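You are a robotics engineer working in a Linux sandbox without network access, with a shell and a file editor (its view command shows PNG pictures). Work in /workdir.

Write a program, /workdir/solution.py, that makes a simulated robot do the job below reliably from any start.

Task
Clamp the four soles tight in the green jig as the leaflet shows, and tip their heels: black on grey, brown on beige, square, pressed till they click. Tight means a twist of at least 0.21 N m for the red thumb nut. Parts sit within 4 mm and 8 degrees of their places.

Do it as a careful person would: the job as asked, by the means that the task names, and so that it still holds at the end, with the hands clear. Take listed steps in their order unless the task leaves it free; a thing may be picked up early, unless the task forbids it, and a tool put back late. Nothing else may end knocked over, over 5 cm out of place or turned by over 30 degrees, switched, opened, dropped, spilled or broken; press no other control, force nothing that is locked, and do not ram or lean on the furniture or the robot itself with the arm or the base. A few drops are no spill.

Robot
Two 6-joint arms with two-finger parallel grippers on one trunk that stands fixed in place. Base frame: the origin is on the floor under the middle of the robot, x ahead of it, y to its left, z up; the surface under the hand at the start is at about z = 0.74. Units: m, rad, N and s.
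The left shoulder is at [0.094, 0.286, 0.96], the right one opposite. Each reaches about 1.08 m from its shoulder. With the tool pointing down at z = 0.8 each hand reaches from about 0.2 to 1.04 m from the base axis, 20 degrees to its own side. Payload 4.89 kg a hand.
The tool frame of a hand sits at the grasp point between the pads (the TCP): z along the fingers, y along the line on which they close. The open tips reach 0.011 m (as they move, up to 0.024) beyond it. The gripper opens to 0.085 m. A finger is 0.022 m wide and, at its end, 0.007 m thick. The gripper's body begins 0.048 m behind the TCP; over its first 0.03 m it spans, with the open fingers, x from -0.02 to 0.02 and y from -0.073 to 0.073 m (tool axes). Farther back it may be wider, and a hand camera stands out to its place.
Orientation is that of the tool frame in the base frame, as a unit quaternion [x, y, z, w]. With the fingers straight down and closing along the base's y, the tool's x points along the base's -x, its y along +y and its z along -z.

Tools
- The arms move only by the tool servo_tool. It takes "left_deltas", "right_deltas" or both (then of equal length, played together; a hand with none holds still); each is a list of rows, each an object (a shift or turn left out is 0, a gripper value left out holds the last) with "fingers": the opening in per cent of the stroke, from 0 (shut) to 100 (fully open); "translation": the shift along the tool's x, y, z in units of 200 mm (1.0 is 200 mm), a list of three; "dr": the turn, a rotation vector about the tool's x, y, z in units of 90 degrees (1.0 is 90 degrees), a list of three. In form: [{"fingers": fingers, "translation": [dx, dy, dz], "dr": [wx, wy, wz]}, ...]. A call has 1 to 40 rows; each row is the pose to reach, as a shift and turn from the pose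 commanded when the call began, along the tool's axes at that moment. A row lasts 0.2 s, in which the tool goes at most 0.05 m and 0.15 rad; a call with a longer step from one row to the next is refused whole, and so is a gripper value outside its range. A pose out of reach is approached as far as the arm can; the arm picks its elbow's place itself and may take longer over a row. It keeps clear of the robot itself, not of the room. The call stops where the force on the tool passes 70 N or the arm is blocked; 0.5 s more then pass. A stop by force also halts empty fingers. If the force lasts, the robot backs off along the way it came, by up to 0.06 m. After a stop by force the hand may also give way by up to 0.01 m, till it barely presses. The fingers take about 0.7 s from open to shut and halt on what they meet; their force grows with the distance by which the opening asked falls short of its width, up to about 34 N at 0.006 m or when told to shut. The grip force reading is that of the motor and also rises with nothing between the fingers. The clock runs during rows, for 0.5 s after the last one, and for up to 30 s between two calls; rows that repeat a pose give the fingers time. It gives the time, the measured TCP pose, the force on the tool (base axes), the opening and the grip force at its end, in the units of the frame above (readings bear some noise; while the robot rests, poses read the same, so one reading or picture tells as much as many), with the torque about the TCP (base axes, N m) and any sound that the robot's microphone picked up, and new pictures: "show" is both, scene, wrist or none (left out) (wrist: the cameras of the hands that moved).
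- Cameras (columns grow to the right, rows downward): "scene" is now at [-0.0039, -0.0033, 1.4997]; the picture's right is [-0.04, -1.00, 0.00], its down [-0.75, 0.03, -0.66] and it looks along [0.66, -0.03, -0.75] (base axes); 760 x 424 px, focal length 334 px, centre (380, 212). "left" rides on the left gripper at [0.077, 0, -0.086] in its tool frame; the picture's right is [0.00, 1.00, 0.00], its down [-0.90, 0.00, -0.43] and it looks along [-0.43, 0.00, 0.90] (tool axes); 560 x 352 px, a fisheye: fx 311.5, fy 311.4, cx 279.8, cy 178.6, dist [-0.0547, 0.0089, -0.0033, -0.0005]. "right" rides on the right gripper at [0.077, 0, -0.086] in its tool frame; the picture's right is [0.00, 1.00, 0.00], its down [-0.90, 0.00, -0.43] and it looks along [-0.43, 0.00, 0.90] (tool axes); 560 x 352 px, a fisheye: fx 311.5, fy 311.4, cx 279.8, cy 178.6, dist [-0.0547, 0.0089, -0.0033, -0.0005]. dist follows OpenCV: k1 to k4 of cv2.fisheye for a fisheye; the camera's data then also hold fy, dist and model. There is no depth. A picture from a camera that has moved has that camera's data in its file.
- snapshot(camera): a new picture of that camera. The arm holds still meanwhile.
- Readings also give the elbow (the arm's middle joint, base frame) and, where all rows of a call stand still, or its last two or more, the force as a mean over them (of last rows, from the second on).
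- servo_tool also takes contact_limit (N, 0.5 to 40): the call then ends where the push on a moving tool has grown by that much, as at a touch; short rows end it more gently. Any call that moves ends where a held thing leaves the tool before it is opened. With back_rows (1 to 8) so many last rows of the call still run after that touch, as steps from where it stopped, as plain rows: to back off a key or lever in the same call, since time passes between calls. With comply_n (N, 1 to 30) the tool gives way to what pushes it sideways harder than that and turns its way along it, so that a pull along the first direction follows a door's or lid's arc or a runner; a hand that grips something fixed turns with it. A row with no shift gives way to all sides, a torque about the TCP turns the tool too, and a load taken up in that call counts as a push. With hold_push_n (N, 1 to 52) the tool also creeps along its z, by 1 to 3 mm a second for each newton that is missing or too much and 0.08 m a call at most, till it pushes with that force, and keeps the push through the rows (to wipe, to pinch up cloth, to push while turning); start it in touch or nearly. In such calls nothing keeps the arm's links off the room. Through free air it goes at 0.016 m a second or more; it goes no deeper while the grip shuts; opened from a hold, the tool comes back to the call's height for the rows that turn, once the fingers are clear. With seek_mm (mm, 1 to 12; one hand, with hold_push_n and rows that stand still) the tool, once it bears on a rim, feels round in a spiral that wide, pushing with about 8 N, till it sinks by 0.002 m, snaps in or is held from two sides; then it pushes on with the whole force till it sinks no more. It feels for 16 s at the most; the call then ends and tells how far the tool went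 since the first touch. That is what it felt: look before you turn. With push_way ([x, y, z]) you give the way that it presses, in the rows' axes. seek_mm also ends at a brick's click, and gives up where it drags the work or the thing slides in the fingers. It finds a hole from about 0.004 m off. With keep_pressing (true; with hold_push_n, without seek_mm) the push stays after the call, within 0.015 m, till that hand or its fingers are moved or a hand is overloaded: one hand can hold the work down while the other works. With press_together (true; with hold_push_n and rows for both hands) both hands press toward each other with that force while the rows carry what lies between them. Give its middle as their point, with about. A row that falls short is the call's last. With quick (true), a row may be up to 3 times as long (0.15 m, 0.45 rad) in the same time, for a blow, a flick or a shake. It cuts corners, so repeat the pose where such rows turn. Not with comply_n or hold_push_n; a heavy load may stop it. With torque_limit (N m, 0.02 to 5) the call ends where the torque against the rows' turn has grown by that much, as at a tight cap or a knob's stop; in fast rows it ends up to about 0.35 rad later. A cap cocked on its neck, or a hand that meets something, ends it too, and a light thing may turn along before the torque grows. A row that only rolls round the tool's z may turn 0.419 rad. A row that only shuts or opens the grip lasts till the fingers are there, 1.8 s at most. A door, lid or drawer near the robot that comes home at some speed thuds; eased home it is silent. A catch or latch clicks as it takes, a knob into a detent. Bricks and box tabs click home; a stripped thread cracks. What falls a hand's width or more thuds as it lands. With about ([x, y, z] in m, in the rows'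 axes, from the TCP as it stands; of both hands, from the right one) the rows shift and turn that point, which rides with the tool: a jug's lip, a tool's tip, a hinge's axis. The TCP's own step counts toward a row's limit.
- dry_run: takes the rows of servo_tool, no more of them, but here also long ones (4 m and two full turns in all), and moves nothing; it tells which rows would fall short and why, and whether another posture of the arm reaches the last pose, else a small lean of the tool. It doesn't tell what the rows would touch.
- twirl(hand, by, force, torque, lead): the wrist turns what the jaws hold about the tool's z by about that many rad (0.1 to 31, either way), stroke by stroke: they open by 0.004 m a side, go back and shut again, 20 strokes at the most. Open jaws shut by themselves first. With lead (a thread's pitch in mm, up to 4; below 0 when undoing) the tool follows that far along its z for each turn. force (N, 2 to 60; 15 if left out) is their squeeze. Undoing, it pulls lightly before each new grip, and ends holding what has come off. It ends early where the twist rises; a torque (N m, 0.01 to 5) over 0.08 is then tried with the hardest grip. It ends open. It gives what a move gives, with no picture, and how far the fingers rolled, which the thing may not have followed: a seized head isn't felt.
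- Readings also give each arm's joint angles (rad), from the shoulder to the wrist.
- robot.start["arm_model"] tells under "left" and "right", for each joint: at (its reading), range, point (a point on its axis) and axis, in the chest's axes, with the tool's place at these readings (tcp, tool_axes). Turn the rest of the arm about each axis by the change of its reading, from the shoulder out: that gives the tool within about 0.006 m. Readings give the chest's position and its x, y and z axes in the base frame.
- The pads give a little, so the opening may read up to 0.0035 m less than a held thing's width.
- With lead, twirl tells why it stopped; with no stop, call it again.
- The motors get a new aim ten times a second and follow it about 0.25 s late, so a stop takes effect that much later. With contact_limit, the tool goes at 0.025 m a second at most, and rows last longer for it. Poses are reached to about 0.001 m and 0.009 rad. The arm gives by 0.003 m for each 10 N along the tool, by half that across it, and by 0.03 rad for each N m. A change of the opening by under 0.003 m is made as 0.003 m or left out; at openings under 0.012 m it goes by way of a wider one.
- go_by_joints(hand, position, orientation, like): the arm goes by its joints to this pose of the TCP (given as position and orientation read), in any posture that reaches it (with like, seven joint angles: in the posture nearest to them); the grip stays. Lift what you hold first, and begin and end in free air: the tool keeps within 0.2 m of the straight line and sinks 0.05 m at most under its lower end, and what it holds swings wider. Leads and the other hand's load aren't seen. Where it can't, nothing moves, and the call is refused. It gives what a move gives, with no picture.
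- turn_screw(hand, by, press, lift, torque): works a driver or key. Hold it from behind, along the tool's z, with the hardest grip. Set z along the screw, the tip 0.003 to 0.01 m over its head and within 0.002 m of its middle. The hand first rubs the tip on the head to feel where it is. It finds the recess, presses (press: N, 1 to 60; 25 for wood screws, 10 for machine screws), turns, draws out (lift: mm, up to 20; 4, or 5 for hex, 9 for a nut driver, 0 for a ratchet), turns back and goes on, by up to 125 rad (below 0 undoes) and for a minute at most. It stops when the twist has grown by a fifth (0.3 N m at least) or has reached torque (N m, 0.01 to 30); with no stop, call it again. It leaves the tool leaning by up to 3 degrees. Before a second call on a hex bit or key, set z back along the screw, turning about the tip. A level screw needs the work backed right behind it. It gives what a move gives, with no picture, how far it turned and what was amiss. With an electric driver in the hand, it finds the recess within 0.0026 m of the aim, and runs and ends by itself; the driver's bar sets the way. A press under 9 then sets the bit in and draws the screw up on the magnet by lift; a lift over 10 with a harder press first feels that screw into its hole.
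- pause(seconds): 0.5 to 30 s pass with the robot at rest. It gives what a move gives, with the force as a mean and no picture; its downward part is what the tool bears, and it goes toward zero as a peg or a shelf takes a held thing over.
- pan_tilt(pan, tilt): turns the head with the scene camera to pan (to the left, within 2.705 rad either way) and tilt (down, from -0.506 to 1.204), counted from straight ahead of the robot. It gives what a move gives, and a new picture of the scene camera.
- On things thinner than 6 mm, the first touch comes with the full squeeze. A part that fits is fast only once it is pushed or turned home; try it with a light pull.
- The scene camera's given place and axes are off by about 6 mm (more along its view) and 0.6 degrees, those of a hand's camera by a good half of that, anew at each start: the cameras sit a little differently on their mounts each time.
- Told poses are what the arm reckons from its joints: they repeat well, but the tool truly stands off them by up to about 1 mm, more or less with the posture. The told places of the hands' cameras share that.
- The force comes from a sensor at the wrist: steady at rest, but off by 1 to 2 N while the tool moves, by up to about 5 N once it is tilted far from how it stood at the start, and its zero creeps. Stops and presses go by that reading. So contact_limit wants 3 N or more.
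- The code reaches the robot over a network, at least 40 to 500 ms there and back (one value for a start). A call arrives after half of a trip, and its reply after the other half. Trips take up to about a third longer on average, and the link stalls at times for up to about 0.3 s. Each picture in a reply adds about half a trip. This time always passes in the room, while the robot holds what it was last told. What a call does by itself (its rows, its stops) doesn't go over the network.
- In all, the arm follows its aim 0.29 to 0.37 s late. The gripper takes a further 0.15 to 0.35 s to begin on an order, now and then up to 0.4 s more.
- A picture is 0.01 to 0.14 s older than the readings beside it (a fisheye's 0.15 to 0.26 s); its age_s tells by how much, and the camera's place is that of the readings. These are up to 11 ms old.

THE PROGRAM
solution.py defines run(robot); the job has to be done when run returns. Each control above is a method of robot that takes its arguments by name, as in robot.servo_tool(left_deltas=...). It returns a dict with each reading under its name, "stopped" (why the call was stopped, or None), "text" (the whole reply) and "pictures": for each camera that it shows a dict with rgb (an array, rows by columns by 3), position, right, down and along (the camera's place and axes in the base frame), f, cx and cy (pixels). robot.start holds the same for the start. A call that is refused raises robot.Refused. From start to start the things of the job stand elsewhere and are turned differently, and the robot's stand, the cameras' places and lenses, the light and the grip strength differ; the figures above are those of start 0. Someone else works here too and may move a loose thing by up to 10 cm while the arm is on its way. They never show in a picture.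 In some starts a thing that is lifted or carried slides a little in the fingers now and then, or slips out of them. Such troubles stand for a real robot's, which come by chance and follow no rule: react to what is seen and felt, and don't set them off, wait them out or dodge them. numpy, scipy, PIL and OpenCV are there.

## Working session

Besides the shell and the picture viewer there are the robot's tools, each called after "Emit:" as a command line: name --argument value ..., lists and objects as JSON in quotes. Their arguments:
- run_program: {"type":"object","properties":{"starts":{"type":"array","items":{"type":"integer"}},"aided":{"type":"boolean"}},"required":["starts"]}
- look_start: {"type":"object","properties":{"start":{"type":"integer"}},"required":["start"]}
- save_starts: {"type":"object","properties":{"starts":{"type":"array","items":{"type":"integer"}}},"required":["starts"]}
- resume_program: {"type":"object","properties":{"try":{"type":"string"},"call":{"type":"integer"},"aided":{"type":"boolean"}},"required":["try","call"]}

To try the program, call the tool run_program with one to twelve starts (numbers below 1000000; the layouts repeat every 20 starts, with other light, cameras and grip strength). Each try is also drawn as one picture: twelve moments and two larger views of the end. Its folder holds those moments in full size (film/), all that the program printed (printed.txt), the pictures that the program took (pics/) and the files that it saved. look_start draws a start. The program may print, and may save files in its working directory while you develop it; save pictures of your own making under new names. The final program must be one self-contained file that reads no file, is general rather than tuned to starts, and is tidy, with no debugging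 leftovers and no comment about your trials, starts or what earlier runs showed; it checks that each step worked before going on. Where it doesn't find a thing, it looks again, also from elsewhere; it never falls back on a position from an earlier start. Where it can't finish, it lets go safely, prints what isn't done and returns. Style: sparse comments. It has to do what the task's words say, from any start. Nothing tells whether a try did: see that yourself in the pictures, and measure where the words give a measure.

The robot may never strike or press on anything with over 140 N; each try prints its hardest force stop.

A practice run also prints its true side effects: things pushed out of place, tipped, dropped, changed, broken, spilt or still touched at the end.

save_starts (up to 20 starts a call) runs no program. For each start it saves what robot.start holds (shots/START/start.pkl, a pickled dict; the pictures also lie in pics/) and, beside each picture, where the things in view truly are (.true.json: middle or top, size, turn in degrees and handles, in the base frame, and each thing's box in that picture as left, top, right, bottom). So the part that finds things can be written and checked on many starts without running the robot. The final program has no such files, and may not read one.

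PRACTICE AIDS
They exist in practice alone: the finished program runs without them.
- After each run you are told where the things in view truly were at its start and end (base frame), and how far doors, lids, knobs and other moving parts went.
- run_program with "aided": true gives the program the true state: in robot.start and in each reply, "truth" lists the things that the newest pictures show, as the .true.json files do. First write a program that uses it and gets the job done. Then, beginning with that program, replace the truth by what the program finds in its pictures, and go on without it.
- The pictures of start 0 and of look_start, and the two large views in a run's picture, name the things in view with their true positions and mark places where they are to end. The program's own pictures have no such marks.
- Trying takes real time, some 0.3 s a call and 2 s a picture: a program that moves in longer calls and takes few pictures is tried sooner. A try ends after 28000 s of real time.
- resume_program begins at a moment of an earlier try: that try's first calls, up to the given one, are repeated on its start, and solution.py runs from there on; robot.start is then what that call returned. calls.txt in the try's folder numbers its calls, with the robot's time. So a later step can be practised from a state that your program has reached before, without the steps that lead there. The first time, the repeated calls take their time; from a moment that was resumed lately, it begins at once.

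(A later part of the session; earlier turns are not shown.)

```bash
cd /workdir && cat src/a_base.py src/a_models.py
```

```text
"""Clamp four soles in the green jig and tip their heels, as the leaflet shows."""
import collections
import functools
import itertools
import math

import cv2
import numpy as np
from scipy.spatial.transform import Rotation

TABLE = 0.74
UP = np.array([0.0, 0.0, 1.0])
FULL_OPENING = 0.085


class Trouble(Exception):
    """A step went wrong; it is looked at afresh and tried again."""


# ---------------------------------------------------------------- geometry

def turned(vector):
    return cv2.Rodrigues(np.asarray(vector, float))[0]


def turn_of(matrix):
    return Rotation.from_matrix(matrix[:3, :3]).as_rotvec()


def rigid(turn, place):
    pose = np.eye(4)
    pose[:3, :3], pose[:3, 3] = turn, place
    return pose


def placed(place, yaw=0.0, pitch=0.0, roll=0.0):
    return rigid(turned([0, 0, yaw]) @ turned([0, pitch, 0]) @ turned([roll, 0, 0]), place)


def shifted(pose, by):
    return rigid(pose[:3, :3], pose[:3, 3] + by)


def inverse(pose):
    return rigid(pose[:3, :3].T, -pose[:3, :3].T @ pose[:3, 3])


def apply(pose, points):
    return np.asarray(points, float) @ pose[:3, :3].T + pose[:3, 3]


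def heading(pose):
    return math.atan2(pose[1, 0], pose[0, 0])


def tilt(pose):
    return math.acos(np.clip(pose[2, 2], -1, 1))


def wrapped(angle, period=2 * math.pi):
    return (angle + period / 2) % period - period / 2


def apart(a, b):
    return math.hypot(a[0] - b[0], a[1] - b[1])


def box(x, y, z):
    return np.array(list(itertools.product(x, y, z)), float)


def circle(centre, radius, count=16):
    angles = np.arange(count) * 2 * math.pi / count
    return centre + radius * np.stack([np.cos(angles), np.sin(angles), 0 * angles], 1)


def cylinder(x, y, radius, z, count=16):
    return np.vstack([circle(np.array([x, y, level]), radius, count) for level in z])


def skin(corners, spacing):
    """Points on the faces of the box round these corners."""
    ticks = [np.linspace(low, high, math.ceil((high - low) / spacing) + 1)
             for low, high in zip(corners.min(0), corners.max(0))]
    points = np.stack(np.meshgrid(*ticks), -1).reshape(-1, 3)
    return points[((points == corners.min(0)) | (points == corners.max(0))).any(1)]


def overlap(solids, others):
    """Whether two sets of solids share ground, seen from above."""
    hulls = [[cv2.convexHull(np.float32(solid[:, :2] * 1000)) for solid in group] for group in (solids, others)]
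    return any(cv2.intersectConvexConvex(*pair)[0] > 1 for pair in itertools.product(*hulls))


DOWN = placed([0, 0, 0], pitch=math.pi)


def tool_pose(place, yaw=0.0, pitch=0.0, roll=0.0):
    """Fingers down; at yaw 0 the camera is on the robot's side, and a positive pitch lowers it."""
    return placed(place, yaw, -pitch, roll) @ DOWN


def tool_angles(pose):
    return Rotation.from_matrix((pose @ DOWN)[:3, :3]).as_euler("ZYX") * [1, -1, 1]


def finger_reach(opening):
    """How far the finger ends stand beyond the grasp point."""
    return math.sqrt(0.05749 ** 2 - (opening / 2 - 0.0055) ** 2) - 0.033


def finger_solids(opening):
    inner, end = opening / 2, finger_reach(opening)
    finger = [box((-0.011, 0.011), (inner, inner + 0.007), (end - 0.007, end)),
              box((-0.011, 0.011), (inner, inner + 0.012), (end - 0.04, end - 0.007)),
              box((-0.016, 0.016), (inner, inner + 0.032), (end - 0.062, end - 0.04)),
              box((-0.02, 0.02), (0.04, 0.06), (-0.095, end - 0.062)),
              box((-0.012, 0.012), (0.06, 0.073), (-0.095, end - 0.08))]
    return finger + [solid * [1, -1, 1] for solid in finger] + [box((-0.02, 0.02), (-0.045, 0.045), (-0.1, -0.048))]


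@functools.lru_cache(maxsize=64)
def hand_points(opening):
    """Points all over the hand, its wrist and its camera, in the tool's frame."""
    solids = finger_solids(opening) + [box((-0.057, -0.036), (-0.018, 0.018), (-0.122, -0.082)),
                                       box((0.04, 0.099), (-0.02, 0.02), (-0.12, -0.08))]
    wrist = cylinder(0, 0, 0.04, np.arange(-0.29, -0.095, 0.01), 24)
    return np.vstack([wrist] + [skin(solid, min(0.01, max(0.003, np.ptp(solid, axis=0).min() / 3))) for solid in solids])


# ---------------------------------------------------------------- the kit
# The jig's frame lies on its plate between the studs, x toward the heels.

PLATE = box((-0.172, 0.103), (-0.19, 0.19), (-0.012, 0))
JIG_TOP = TABLE + 0.012
SLOTS = (0.1425, 0.0475, -0.0475, -0.1425)
STUDS = (0.095, -0.095)
JIG_SOLIDS = ([PLATE, box((-0.171, -0.142), (-0.185, 0.185), (0, 0.011))]
              + [cylinder(x, slot + y, 0.004, (0, 0.011))
                 for slot in SLOTS for x, y in ((0.058, 0.03), (0.058, -0.03), (0.092, 0))]
              + [cylinder(0, y, radius, (0, top)) for y in STUDS for radius, top in ((0.009, 0.012), (0.004, 0.042))])
JIG_MARKS = ([(cylinder(0.0618, slot, 0.023, [0], 32), "tan") for slot in SLOTS]
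             + [(cylinder(-0.109, slot, 0.017, [0], 32), colour) for slot, colour in zip(SLOTS, ("white", "yellow") * 2)])
RING = np.array([0.1056, 0, 0.0457])
LABEL = np.array([-0.0702, 0, 0.016])
SOLE_WIDTHS = ((-0.121, 0.021), (-0.09, 0.033), (-0.07, 0.039), (-0.045, 0.043), (-0.02, 0.041), (0.0, 0.033),
               (0.025, 0.023), (0.05, 0.022), (0.09, 0.025), (0.11, 0.021), (0.125, 0.009))


class Thing:
    """A loose thing.

    solids: what to keep clear of. marks: outlines and colours that a top view shows, sought at these yaws and levels.
    parts: what is fitted to the pictures, the pose giving by about the leeway; a true fit has at least this support.
    frame: the jig's pose as the arm that last saw the thing reckons it. seen: measured closely and left alone since.
    """
    cell, yaws, levels = 0.004, [0.0], [TABLE]
    leeway, support = (0.002, 0.002, 0.002, 0.0, 0.0, 0.1), 0.6

    def __init__(self, name):
        self.name, self.pose, self.frame = name, None, None
        self.seen = self.fast = False

    @property
    def place(self):
        return self.pose[:3, 3]

    def standing(self):
        return [] if self.pose is None else [apply(self.pose, solid) for solid in self.solids]

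    def belongs(self, in_jig):
        return True

    def parts_at(self, pose):
        return self.parts

    def guesses(self, pose):
        return [(pose, self.leeway)]


class Part(Thing):
    """A thing that goes to a seat in the jig, in any of its turns, and rests up to `proud` above it till made fast.

    The pads close on the point, their ends one of the depths below it; held, it reads between the widths.
    """
    point, rolls, distance, partings = np.zeros(3), [0.0], 0.14, None
    turns, proud, slant, askew = [0.0], 0.0, 0.025, 0.09
    touch, pace = 5, 0.002

    def __init__(self, name, seat=None):
        super().__init__(name)
        self.seat, self.failed_grasps = seat, []

    def off_seat(self, pose=None):
        return inverse(self.frame @ self.seat) @ (self.pose if pose is None else pose)

    def over_seat(self, pose):
        return self.frame is not None and self.seat is not None and math.hypot(*self.off_seat(pose)[:2, 3]) < 0.006

    def sits(self):
        """Whether it is believed to be in its seat."""
        if self.pose is None or not self.over_seat(self.pose):
            return False
        off = self.off_seat()
        square = min(abs(wrapped(heading(off) - turn)) for turn in self.turns) < self.askew
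        return square and tilt(off) < self.slant and math.hypot(*off[:2, 3]) < 0.003 and -0.004 < off[2, 3] < self.proud + 0.004

    def upright(self):
        return tilt(self.pose) < 0.3

    def grip_axes(self):
        return [self.pose[:3, 1], -self.pose[:3, 1]]

    def leans(self):
        return 0.0, 0.15, -0.15, 0.3, -0.3, 0.45

    def ways_down(self, hold):
        """Pitch and roll of the tool for setting it down, each with a cost."""
        return [(-lean_of(hold), 0.0, 0.0)]


def lean_of(hold):
    """How far a held thing is tipped about the closing line while the fingers point down."""
    return math.atan2(hold[0, 2], -hold[2, 2])


class Sole(Part):
    """Its frame lies under its middle, x toward the heel."""
    yaws, levels = np.radians(np.arange(0, 360, 4)), [TABLE + 0.004, JIG_TOP + 0.01]
    leeway, support = (0.002, 0.002, 0.002, 0.003, 0.015, 0.03), 0.7
    solids = [np.vstack([box([x], (-width, width), (0, top)) for x, width in SOLE_WIDTHS[first:last]])
              for first, last, top in ((0, 6, 0.017), (5, 7, 0.016), (6, 8, 0.012), (7, 11, 0.01))]
    solids += [cylinder(0.1, 0, 0.023, (0, 0.026)), box((0.097, 0.114), (-0.0085, 0.0085), (0, RING[2]))]
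    room = [box((-0.14, 0.02), (-0.052, 0.052), [0]), box((0.005, 0.053), (-0.06, 0.06), [0]), box((0, 0.143), (-0.035, 0.035), [0])]
    depths, openings, partings, width, widths = (0.0045, 0.002, -0.001), (0.078, 0.068), (0.06,), 0.036, (0.028, 0.056)

    def __init__(self, hand, colour, slot):
        super().__init__(f"{hand} {colour} sole", placed([-0.0387, slot, 0]))
        self.point = np.array([0.029, 0.0016 if hand == "left" else -0.0016, 0.008])
        label = circle(LABEL, 0.017, 32), "white" if hand == "left" else "yellow"
        self.parts = [label, (circle(RING, 0.00535), "steel")]
        rim = [(x, side * width, 0.016) for side in (1, -1) for x, width in SOLE_WIDTHS[:9][::side]]
        self.marks = [(np.array(rim), colour), label]

    def guesses(self, pose):
        level = placed(pose[:3, 3], heading(pose))
        return [(pose, self.leeway)] + [(level @ placed(LABEL, yaw, pitch) @ placed(-LABEL), self.leeway)
                                        for pitch in (0, -0.06, 0.06) for yaw in np.radians([0, 3, -3, 6, -6])]


class Bar(Part):
    yaws, levels = np.radians(np.arange(0, 180, 2)), [TABLE + 0.01, JIG_TOP + 0.025]
    leeway, support = (0.002, 0.002, 0.002, 0.003, 0.03, 0.05), 0.62
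    solids = [box((-0.175, 0.175), (-0.012, 0.012), (-0.007, 0.007))]
    room = [box((-0.18, 0.18), (-0.016, 0.016), [0]), box((-0.02, 0.02), (-0.034, 0.034), [0])]
    marks = [(solids[0][1::2], "steel")]
    parts = marks + [(cylinder(x, 0, 0.0045, [0.0062]), "hole") for x in STUDS]
    depths, rolls, turns = (0.005, 0.002, -0.001), (0.0, 0.12, -0.12), (0.0, math.pi)
    openings, width, widths = (0.036, 0.031), 0.024, (0.01, 0.027)

    def __init__(self):
        super().__init__("clamp bar", placed([0, 0, 0.021], math.pi / 2))

    def parts_at(self, pose):
        return self.marks if self.over_seat(pose) else self.parts

    def guesses(self, pose):
        if self.over_seat(pose):
            return [(pose, (0.0, *self.leeway[1:]))]
        return [(pose @ placed([x, 0, 0]), self.leeway) for x in (0, 0.005, -0.005, 0.01, -0.01, 0.015, -0.015)]


class Small(Part):
    """A flat head on a stem, which may topple and lie at one of the rests; its frame lies in the middle of the head."""
    cell, distance, slant, pace = 0.002, 0.075, 0.25, 0.001
    room = [box((-0.04, 0.04), (-0.04, 0.04), [0])]

    def guesses(self, pose):
        yaw = heading(pose) if abs(pose[2, 2]) > 0.9 else 0.0
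        return [(placed(pose[:3, 3], yaw + more), (0.002, 0.002, 0.002, 0.0, 0.0, 0.3)) for more in self.yaws]

    def grip_axes(self):
        axes = [side * self.pose[:3, axis] for axis in (0, 1) for side in (1, -1)]
        return [axis for axis in axes if abs(axis[2]) < 0.72]

    def leans(self):
        return super().leans() + (() if self.upright() else (-0.5, -0.65, -0.8, -0.95, -1.1))

    def ways_down(self, hold):
        rests = [side * rest for rest in self.rests for side in (1, -1) if rest < tilt(self.pose) + 0.3]
        return [(wrapped(rest - lean_of(hold)), 0.0, 3 * abs(rest)) for rest in [0.0] + rests]


class Nut(Small):
    levels, rests = TABLE + np.array([0.011, 0.025, 0.04, 0.055]), [math.pi / 2, math.pi]
    solids = [cylinder(0, 0, 0.0148, (-0.0056, 0.0062), 24), cylinder(0, 0, 0.008, (-0.0126, 0))]
    parts = [(cylinder(0, 0, 0.0148, (-0.0052, 0.0062), 32), "red")]
    marks = [(cylinder(0, 0, 0.013, [0.005]), "red")]
    depths, openings, width, widths = (0.0085, 0.006, 0.004), (0.044, 0.037), 0.029, (0.026, 0.032)
    turns, proud, askew, touch = np.radians(np.arange(0, 360, 30)), 0.007, math.pi, 4

    def __init__(self, stud):
        super().__init__("red nut", placed([0, stud, 0.0408]))
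        self.twists = 0

    def grip_axes(self):
        across = np.cross(UP, self.pose[:3, 2])
        if np.linalg.norm(across) < 0.3:
            return list(circle(np.zeros(3), 1, 12))
        return [side * across / np.linalg.norm(across) for side in (1, -1)]

    def stem_shows(self, view, pose):
        """How well the picture bears out the hub's end and the hole's mouth."""
        def redness(height, radius):
            ring = apply(pose, circle(height * UP, radius))
            return likeness(view.sample(view.tones, view.project(ring)[None]), "red").mean()

        facing = pose[:3, 2] @ view.toward(pose[:3, 3])
        mouth = 0.0062 if facing < 0 else -0.0126
        return redness(-0.0116, 0.007) + abs(facing) * (redness(mouth, 0.0052) - redness(mouth, 0.003))


class Tip(Small):
    yaws, levels = np.radians([0, 30, 60]), TABLE + np.array([0.004, 0.015, 0.027, 0.04])
    support, rests = 0.52, [0.98, math.pi / 2, math.pi]
    solids = [np.vstack([box((-x, x), (-y, y), (-0.0024, 0.0024)) for x, y in ((0.0089, 0.008), (0.008, 0.0089))]),
              cylinder(0, 0, 0.0015, (-0.0142, 0), 8)]
    depths, openings, width, widths = (0.0055, 0.004, 0.0025, 0.001), (0.028, 0.023), 0.018, (0.0155, 0.02)
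    turns, proud, askew, touch = np.radians([0, 90, 180, 270]), 0.0055, 0.11, 3

    def __init__(self, colour):
        super().__init__(f"{colour} tip")
        head = np.vstack([box((-x, x), (-y, y), (-0.001, 0.0022)) for x, y in ((0.0087, 0.0077), (0.0077, 0.0087))])
        self.parts, self.marks = [(head, colour)], [(cylinder(0, 0, 0.007, [0.002]), colour + "ish")]

    def stem_shows(self, view, pose):
        """How clearly the picture shows the peg as a streak; behind the head it needn't."""
        ray = view.toward(pose[:3, 3])
        across = np.cross(pose[:3, 2], ray)
        peg = apply(pose, np.linspace(-0.004, -0.012, 9)[:, None] * UP)
        lines = peg[:, None] + np.linspace(-0.0045, 0.0045, 19)[:, None] * across / np.linalg.norm(across)
        profile = view.sample(view.tones, view.project(lines)).mean(0)
        left, right = profile[6:13] - profile[:7], profile[6:13] - profile[12:]
        streak = np.linalg.norm(np.minimum(np.abs(left), np.abs(right)) * (left * right > 0), axis=1).max()
        return max(streak, 0.1) if pose[:3, 2] @ ray < -0.7 else streak


class Holder(Thing):
    yaws = np.radians(np.arange(0, 180, 5))
    support = 0.5
    solids = [box((-0.08, 0.08), (-0.02, 0.02), (0, 0.012))]
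    solids += [cylinder(x, 0, 0.0054, (0, 0.026)) for x in (-0.054, -0.018, 0.018, 0.054)]
    marks = [(solids[0], "beige")]
    parts = marks + [(socket[16:], "steel") for socket in solids[1:]]


class Leaflet(Thing):
    """It stands behind the jig, so far to the side; its frame lies in the middle of its front foot."""
    yaws = np.radians(np.arange(-30, 31, 2))
    leeway, support = (0.003, 0.0, 0.0, 0.0, 0.0, 0.03), 0.3
    solids = [box((0.193 * part, 0.2), (-0.21, 0.21), (0, 0.265 * (part + 0.0125))) for part in np.arange(0, 1, 0.0125)]
    marks = [(box((0, 0.04), (-0.21, 0.21), [0.002]), "steel")]
    parts = [(np.vstack([box([0], (-0.21, 0.21), [0]), box([0.03], (-0.21, 0.21), [0.041])]), "steel")]

    def __init__(self, name, aside):
        super().__init__(name)
        self.aside = aside

    def belongs(self, in_jig):
        return in_jig[0, 3] > 0.148 and self.aside[0] <= abs(in_jig[1, 3]) < self.aside[1]

    def guesses(self, pose):
        return [(pose @ placed([x, 0, 0]), self.leeway) for x in (0, 0.007, -0.007)]
```

```bash
cd /workdir && cat src/b_view.py src/c_fit.py src/c_search.py
```

```text
# ---------------------------------------------------------------- cameras

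# Mean and spread of log(red / green), log(blue / green) and log brightness, the last against the table's.
COLOURS = {
    "table": ((-0.27, 0.19, 0.0), (0.13, 0.1, 1.1)),
    "jig": ((-0.35, -0.10, -0.15), (0.17, 0.09, 0.9)),
    "white": ((0.0, -0.02, 0.65), (0.1, 0.09, 0.45)),
    "yellow": ((0.16, -1.1, 0.25), (0.17, 0.55, 0.5)),
    "tan": ((0.16, -0.32, 0.05), (0.1, 0.11, 0.55)),
    "beige": ((0.22, -0.36, 0.05), (0.1, 0.13, 0.7)),
    "grey": ((0.02, 0.12, -0.3), (0.09, 0.07, 0.5)),
    "steel": ((0.0, 0.0, 0.3), (0.09, 0.08, 0.6)),
    "black": ((0.01, 0.05, -0.85), (0.12, 0.1, 0.7)),
    "brown": ((0.45, -0.27, -0.5), (0.18, 0.18, 0.7)),
    "blackish": ((-0.08, 0.05, -1.1), (0.28, 0.14, 0.62)),
    "brownish": ((0.4, -0.21, -0.55), (0.23, 0.25, 0.6)),
    "red": ((1.1, -0.1, -0.5), (0.5, 0.25, 0.9)),
    "hole": ((0.0, 0.05, -1.5), (0.3, 0.3, 1.2)),
}


def likeness(tones, colour):
    mean, spread = np.array(COLOURS[colour], np.float32)
    return 1 / (1 + (((tones - mean) / spread) ** 2).sum(-1) ** 3)


def tones_of(rgb):
    """The picture's log colours, freed of the cast and exposure that the table and jig show."""
    red, green, blue = np.moveaxis(np.log(cv2.GaussianBlur(rgb, (0, 0), 0.8) + 4), -1, 0)
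    tones = np.stack([red - green, blue - green, (red + green + blue) / 3], -1)
    off = np.vstack([tones[::4, ::4].reshape(-1, 3) - COLOURS[name][0] for name in ("table", "jig")])
    cast = np.zeros(3)
    for width in (0.14, 0.1, 0.07):
        near = np.linalg.norm((off - cast)[:, :2], axis=1) < width
        cast = np.median(off[near], 0) if near.any() else cast
    return (tones - cast).astype(np.float32)


def picture_axes(picture):
    u, _, vt = np.linalg.svd(np.array([picture["right"], picture["down"], picture["along"]], float).T)
    return u @ vt


class Lens:
    """Where a hand's camera sits: a shift from the grasp point and a small turn, in the camera's axes."""

    def __init__(self, picture, grasp_point):
        self.told = np.r_[(picture["position"] - np.array(grasp_point)) @ picture_axes(picture), 0, 0, 0]
        self.mount = self.told.copy()


class View:
    def __init__(self, picture, lens=None, tool=None, opening=0.0):
        self.rgb = picture["rgb"].astype(np.float32)
        self.tones = tones_of(self.rgb)
        self.focus = np.array([picture["f"], picture.get("fy", picture["f"])])
        self.centre = np.array([picture["cx"], picture["cy"]])
        self.bend = picture.get("dist")
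        self.told = rigid(picture_axes(picture), picture["position"] if lens is None else tool[:3, 3])
        self.lens, self.tool, self.opening = lens, tool, opening
        self.place()
        self.mask_hand()

    def place(self):
        mount = np.zeros(6) if self.lens is None else self.lens.mount
        self.pose = self.told @ rigid(turned(mount[3:]), mount[:3])
        self.eye = self.pose[:3, 3]

    def mask_hand(self):
        """Marks the pixels that the hand leaves open."""
        hidden = np.zeros(self.rgb.shape[:2], np.uint8)
        for solid in finger_solids(self.opening) if self.lens else ():
            cv2.fillConvexPoly(hidden, cv2.convexHull(self.project(apply(self.tool, skin(solid, 0.02))).astype(np.int32)), 1)
        self.open = 1 - cv2.dilate(hidden, np.ones((9, 9))).astype(np.float32)

    def bent(self, angle):
        return np.polyval([*self.bend[::-1], 1], angle * angle)

    def project(self, points):
        local = (np.asarray(points, float) - self.eye) @ self.pose[:3, :3]
        if self.bend is None:
            scale = 1 / np.maximum(local[..., 2], 1e-6)
        else:
            across = np.hypot(local[..., 0], local[..., 1]) + 1e-12
            angle = np.minimum(np.arctan2(across, local[..., 2]), 1.4)
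            scale = angle * self.bent(angle) / across
        return self.centre + self.focus * local[..., :2] * scale[..., None]

    def grain(self):
        """For each pixel, the form that tells how clearly an edge runs across a given normal."""
        dx, dy = (cv2.Sobel(self.tones, -1, *order, scale=1 / 8) for order in ((1, 0), (0, 1)))
        form = np.stack([(dx * dx).sum(-1), 2 * (dx * dy).sum(-1), (dy * dy).sum(-1)], -1)
        return form / (form[..., :1] + form[..., 2:] + 0.0016) * self.open[..., None]

    def toward(self, point):
        return (point - self.eye) / np.linalg.norm(point - self.eye)

    def shows(self, points):
        return self.sample(self.open, self.project(points)[None])[0]

    def sample(self, layer, pixels):
        pixels = np.clip(pixels, -9, 9999).astype(np.float32)
        return cv2.remap(layer, pixels[..., 0], pixels[..., 1], cv2.INTER_LINEAR)


# ---------------------------------------------------------------- fitting shapes to pictures

def outline(view, pose, solid):
    """Points along the outline of a convex solid, in its own frame, with their pixels and outward normals."""
    rays = apply(pose, solid) - view.eye
    toward = rays.mean(0) / np.linalg.norm(rays.mean(0))
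    flat = rays @ np.linalg.svd(toward[None])[2][1:].T / np.maximum(rays @ toward, 1e-4)[:, None]
    corners = solid[cv2.convexHull(flat.astype(np.float32) * 1000, returnPoints=False)[:, 0]]
    corners = np.vstack([corners, corners[:1]])
    run = np.r_[0, np.linalg.norm(np.diff(view.project(apply(pose, corners)), axis=0), axis=1).cumsum()]
    count = int(np.clip(run[-1] / 2.5, 12, 150))
    at = (np.arange(count) + 0.5) / count * run[-1]
    points, ahead = (np.stack([np.interp(at + step, run, axis) for axis in corners.T], 1) for step in (0, 0.05))
    pixels = view.project(apply(pose, points))
    normals = (view.project(apply(pose, ahead)) - pixels)[:, ::-1] * [1, -1]
    normals /= np.linalg.norm(normals, axis=1, keepdims=True) + 1e-12
    return points, pixels, normals * np.sign(((pixels - pixels.mean(0)) * normals).sum())


class Edges:
    """Where a view shows the rim of a solid's colour, within reach (pixels) of its outline."""

    def __init__(self, view, pose, solid, colour, reach):
        points, pixels, normals = outline(view, pose, solid)
        steps = np.arange(-reach - 2, reach + 2.1, 0.5)
        lines = pixels[:, None] + steps[:, None] * normals[:, None]
        seen = view.sample(view.open, lines).min(1) > 0.9
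        along = normals[:, None, ::-1] * [1, -1]
        rgb = sum(view.sample(view.rgb, lines + shift * along) for shift in (-1, 0, 1)) / 3
        alike = likeness(view.sample(view.tones, lines), colour)
        slope = np.linalg.norm(rgb[:, 5:-3] - rgb[:, 3:-5], axis=-1)
        rim = alike[:, :-8] - alike[:, 8:]
        best = (slope * (rim + 0.1 * alike[:, :-8])).argmax(1)
        rows = np.arange(len(best))
        near = np.abs(np.arange(slope.shape[1]) - best[:, None]) <= 3
        weight = near * np.maximum(slope - 0.6 * slope[rows, best, None], 0) + 1e-9
        found = seen & (rim[rows, best] > 0.25)
        self.view, self.tried = view, seen.sum()
        self.points, self.normals = points[found], normals[found]
        self.offsets = ((pixels * normals).sum(1) + weight @ steps[4:-4] / weight.sum(1))[found]

    def misses(self, pose):
        return (self.view.project(apply(pose, self.points)) * self.normals).sum(1) - self.offsets


def nudged(pose, change):
    return pose @ rigid(turned(change[3:]), change[:3])


def solve(misses, leeway, scale):
    """The change, held within about the leeway, that makes the misses least; far misses count little."""
    change = np.zeros(len(leeway))
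    for _ in range(5):
        now = misses(change * leeway)
        slopes = np.stack([(misses((change + 1e-3 * unit) * leeway) - now) / 1e-3 if free else 0 * now
                           for unit, free in zip(np.eye(len(leeway)), leeway)], 1)
        weighted = slopes.T / (1 + (now / scale) ** 2)
        change -= np.linalg.solve(weighted @ slopes + np.eye(len(leeway)), weighted @ now + change)
    return change * leeway


def fit(views, pose, parts, leeway, reaches=(6, 3, 2)):
    """Moves the pose till the parts' outlines lie on the pictures' edges; also gives the share that do."""
    for reach in reaches:
        edges = [[Edges(view, pose, solid, colour, reach) for view in views] for solid, colour in parts]
        found = [(index, edge) for index, part in enumerate(edges) for edge in part if len(edge.points)]
        if not found:
            return pose, 0.0

        def misses(change):
            moved, swell = nudged(pose, change[:6]), change[6:]
            return np.concatenate([edge.misses(moved) + swell[index] for index, edge in found])

        pose = nudged(pose, solve(misses, np.r_[leeway, [0.2] * len(parts)], reach / 4)[:6])
    return pose, np.mean([support(part, pose) for part in edges])


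def support(edges, pose):
    good = sum((1 / (1 + edge.misses(pose) ** 4)).sum() for edge in edges)
    return good / max(sum(edge.tried for edge in edges), 10)


def slide(views, pose, solids, step, count):
    """Shifts two joined solids on a grid till their silhouette lies best on edges of any colour; gives how well, too."""
    shifts = step * np.stack(np.meshgrid(*[np.arange(-count, count + 1)] * 3), -1).reshape(-1, 3)
    scores = 0
    for view in views:
        rims = [outline(view, pose, solid)[1:] for solid in solids]
        outer = [((pixels[:, None] - others) * normals).sum(-1).max(1) > 0.5 for (pixels, _), (others, normals) in zip(rims, rims[::-1])]
        pixels, normals = (np.vstack(values)[np.concatenate(outer)] for values in zip(*rims))
        moves = view.project(pose[:3, 3] + shifts) - view.project(pose[:3, 3])
        reach = np.abs(moves).max() + 0.01
        half = int(np.clip(reach / 1.2, 3, 15))
        grid = np.stack(np.meshgrid(*[np.linspace(-reach, reach, 2 * half + 1)] * 2), -1).reshape(-1, 1, 2)
        weights = np.float32(normals[:, [0, 0, 1]] * normals[:, [0, 1, 1]] / len(normals))
        chart = view.sample(view.grain, grid + pixels).reshape(2 * half + 1, 2 * half + 1, -1) @ weights.ravel()
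        scores = scores + view.sample(chart, (moves / reach + 1)[None] * half)[0] / len(views)
    return shifted(pose, shifts[scores.argmax()]), scores.max()


def tumble(views, place, solids):
    """The pose of a small thing that may lie any way up near this place, with how well its silhouette shows."""
    rough = [slide(views, placed(place, *np.radians([yaw, pitch])), solids, 0.0012, 7)
             for pitch in (0, 30, 56, 90, 124, 150, 180) for yaw in range(0, 360 if pitch % 180 else 90, 15)]
    fine = []
    for pose, _ in sorted(rough, key=lambda found: -found[1])[:4]:
        best = slide(views, pose, solids, 0.0004, 3)
        for angle, axis, side in itertools.product((0.16, 0.08, 0.04), np.eye(3), (1, -1)):
            other = slide(views, best[0] @ rigid(turned(side * angle * axis), 0), solids, 0.0004, 3)
            best = max(best, other, key=lambda found: found[1])
        fine.append(best)
    return max(fine, key=lambda found: found[1])


def calibrate(views, jig):
    """Finds the camera's seat on the hand and the jig's pose together, from the marks on the jig."""
    lens = views[0].lens
    leeway = np.array([0.003, 0.003, 0.003, 0.005, 0.005, 0.005, 0.01, 0.01, 0, 0, 0, 0.03])
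    for reach in (20, 12, 6, 3, 2):
        edges = [Edges(view, jig, solid, colour, reach) for view in views for solid, colour in JIG_MARKS]
        mount = lens.mount

        def misses(change):
            lens.mount = mount + change[:6]
            for view in views:
                view.place()
            return np.concatenate([edge.misses(nudged(jig, change[6:])) for edge in edges])

        change = solve(misses, leeway, reach / 4)
        misses(change)
        jig = nudged(jig, change[6:])
    for view in views:
        view.mask_hand()
    return jig, support(edges, jig)


# ---------------------------------------------------------------- searching

class Plan:
    """Views laid over each other as a map of the table between two corners."""

    def __init__(self, views, low, high, cell):
        self.views, self.low, self.cell, self.laid = views, np.array(low[:2]), cell, {}
        self.xs, self.ys = (np.arange(low[axis], high[axis], cell) for axis in (0, 1))

    def grid(self, height):
        return np.stack(np.broadcast_arrays(self.xs[:, None], self.ys, height), -1)

    def lay(self, height):
        """For each view, its tones at this height and how much they count."""
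        if height not in self.laid:
            grid = self.grid(height)
            self.laid = {height: []}
            for view in self.views:
                pixels = view.project(grid)
                weight = view.sample(view.open, pixels) / ((grid - view.eye) ** 2).sum(-1) ** 2
                self.laid[height].append((view.sample(view.tones, pixels), weight.astype(np.float32)))
        return self.laid[height]

    def layer(self, colour, height):
        laid = self.lay(height)
        return sum(likeness(tones, colour) * weight for tones, weight in laid) / (sum(weight for _, weight in laid) + 1e-3)

    def bare(self, height):
        """Where some view shows table or jig through this height, and where any view reaches."""
        laid = self.lay(height)
        bare = [(likeness(tones, "table") + likeness(tones, "jig") > 0.5) & (weight > 1) for tones, weight in laid]
        return np.any(bare, 0), np.any([weight > 1 for _, weight in laid], 0)

    def table_top(self, frame):
        """The corners of the rectangle, square to the frame, round the largest patch of table and jig."""
        mask = self.layer("table", TABLE) + self.layer("jig", TABLE) > 0.5
        mask = cv2.morphologyEx(mask.astype(np.uint8), cv2.MORPH_OPEN, np.ones((5, 5)))
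        patches = cv2.connectedComponents(cv2.dilate(mask, np.ones((11, 11))))[1] * mask
        points = apply(inverse(frame), self.grid(0)[patches == np.bincount(patches.ravel())[1:].argmax() + 1])
        return np.float32(apply(frame, box(*np.percentile(points, [0.1, 99.9], 0).T[:2], [0]))[[0, 1, 3, 2], :2])

    def strips(self, mask, top):
        """The mask as solids of this height."""
        steps = np.argwhere(np.diff(mask, axis=1, prepend=False, append=False)).reshape(-1, 4)
        return [box(self.low[0] + self.cell * (row + np.array([-0.5, 0.5])),
                    self.low[1] + self.cell * (np.array([first, last]) - 0.5), [top]) for row, first, _, last in steps]

    def stencil(self, corners, yaw):
        """Weighs what lies inside the outline against a band round it."""
        if len(np.unique(corners[:, 2])) > 1 or len(corners) == 4:
            corners = corners[cv2.convexHull(corners[:, :2].astype(np.float32), returnPoints=False)[:, 0]]
        corners = apply(placed([0, 0, 0], yaw), corners)[:, 1::-1] / self.cell
        half = int(np.abs(corners).max()) + 5
        inside = np.zeros((2 * half + 1,) * 2, np.float32)
        cv2.fillPoly(inside, [np.rint((corners + half) * 16).astype(np.int32)], 1, shift=4)
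        band = cv2.dilate(inside, np.ones((7, 7))) - inside
        return inside / inside.sum() - 0.7 * band / band.sum()

    def matches(self, marks, yaws, levels, least, allowed=None):
        """Poses at which the marks show, best first."""
        best = np.zeros((len(self.xs), len(self.ys)), np.float32)
        how = np.zeros(best.shape + (2,))
        for level in levels:
            layers = [self.layer(colour, level + corners[:, 2].max()) for corners, colour in marks]
            for yaw in yaws:
                score = np.min([cv2.filter2D(layer, -1, self.stencil(corners, yaw), borderType=cv2.BORDER_CONSTANT)
                                for layer, (corners, _) in zip(layers, marks)], 0)
                how[score > best + 1e-3] = level, yaw
                best = np.maximum(best, score)
        peaks = np.argwhere((best == cv2.dilate(best, np.ones((11, 11)))) & (best > least))
        found = [(placed([self.xs[i], self.ys[j], how[i, j, 0]], how[i, j, 1]), best[i, j]) for i, j in peaks]
        found = [(pose, score) for pose, score in found if allowed is None or allowed(pose)]
        return sorted(found, key=lambda match: -match[1])[:12]


def middles(thing, pose):
    return apply(pose, [solid.mean(0) for solid, _ in thing.parts_at(pose)])


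def locate(views, thing, pose):
    """The best fit of the thing near this pose, with its support."""
    best = pose, thing.leeway, 0.0
    for guess, leeway in thing.guesses(pose):
        found, share = fit(views, guess, thing.parts_at(guess), leeway)
        if share > best[2] + 0.02:
            best = found, leeway, share
        if share > 0.8:
            break
    return fit(views, best[0], thing.parts_at(best[0]), best[1], (2, 2))
```

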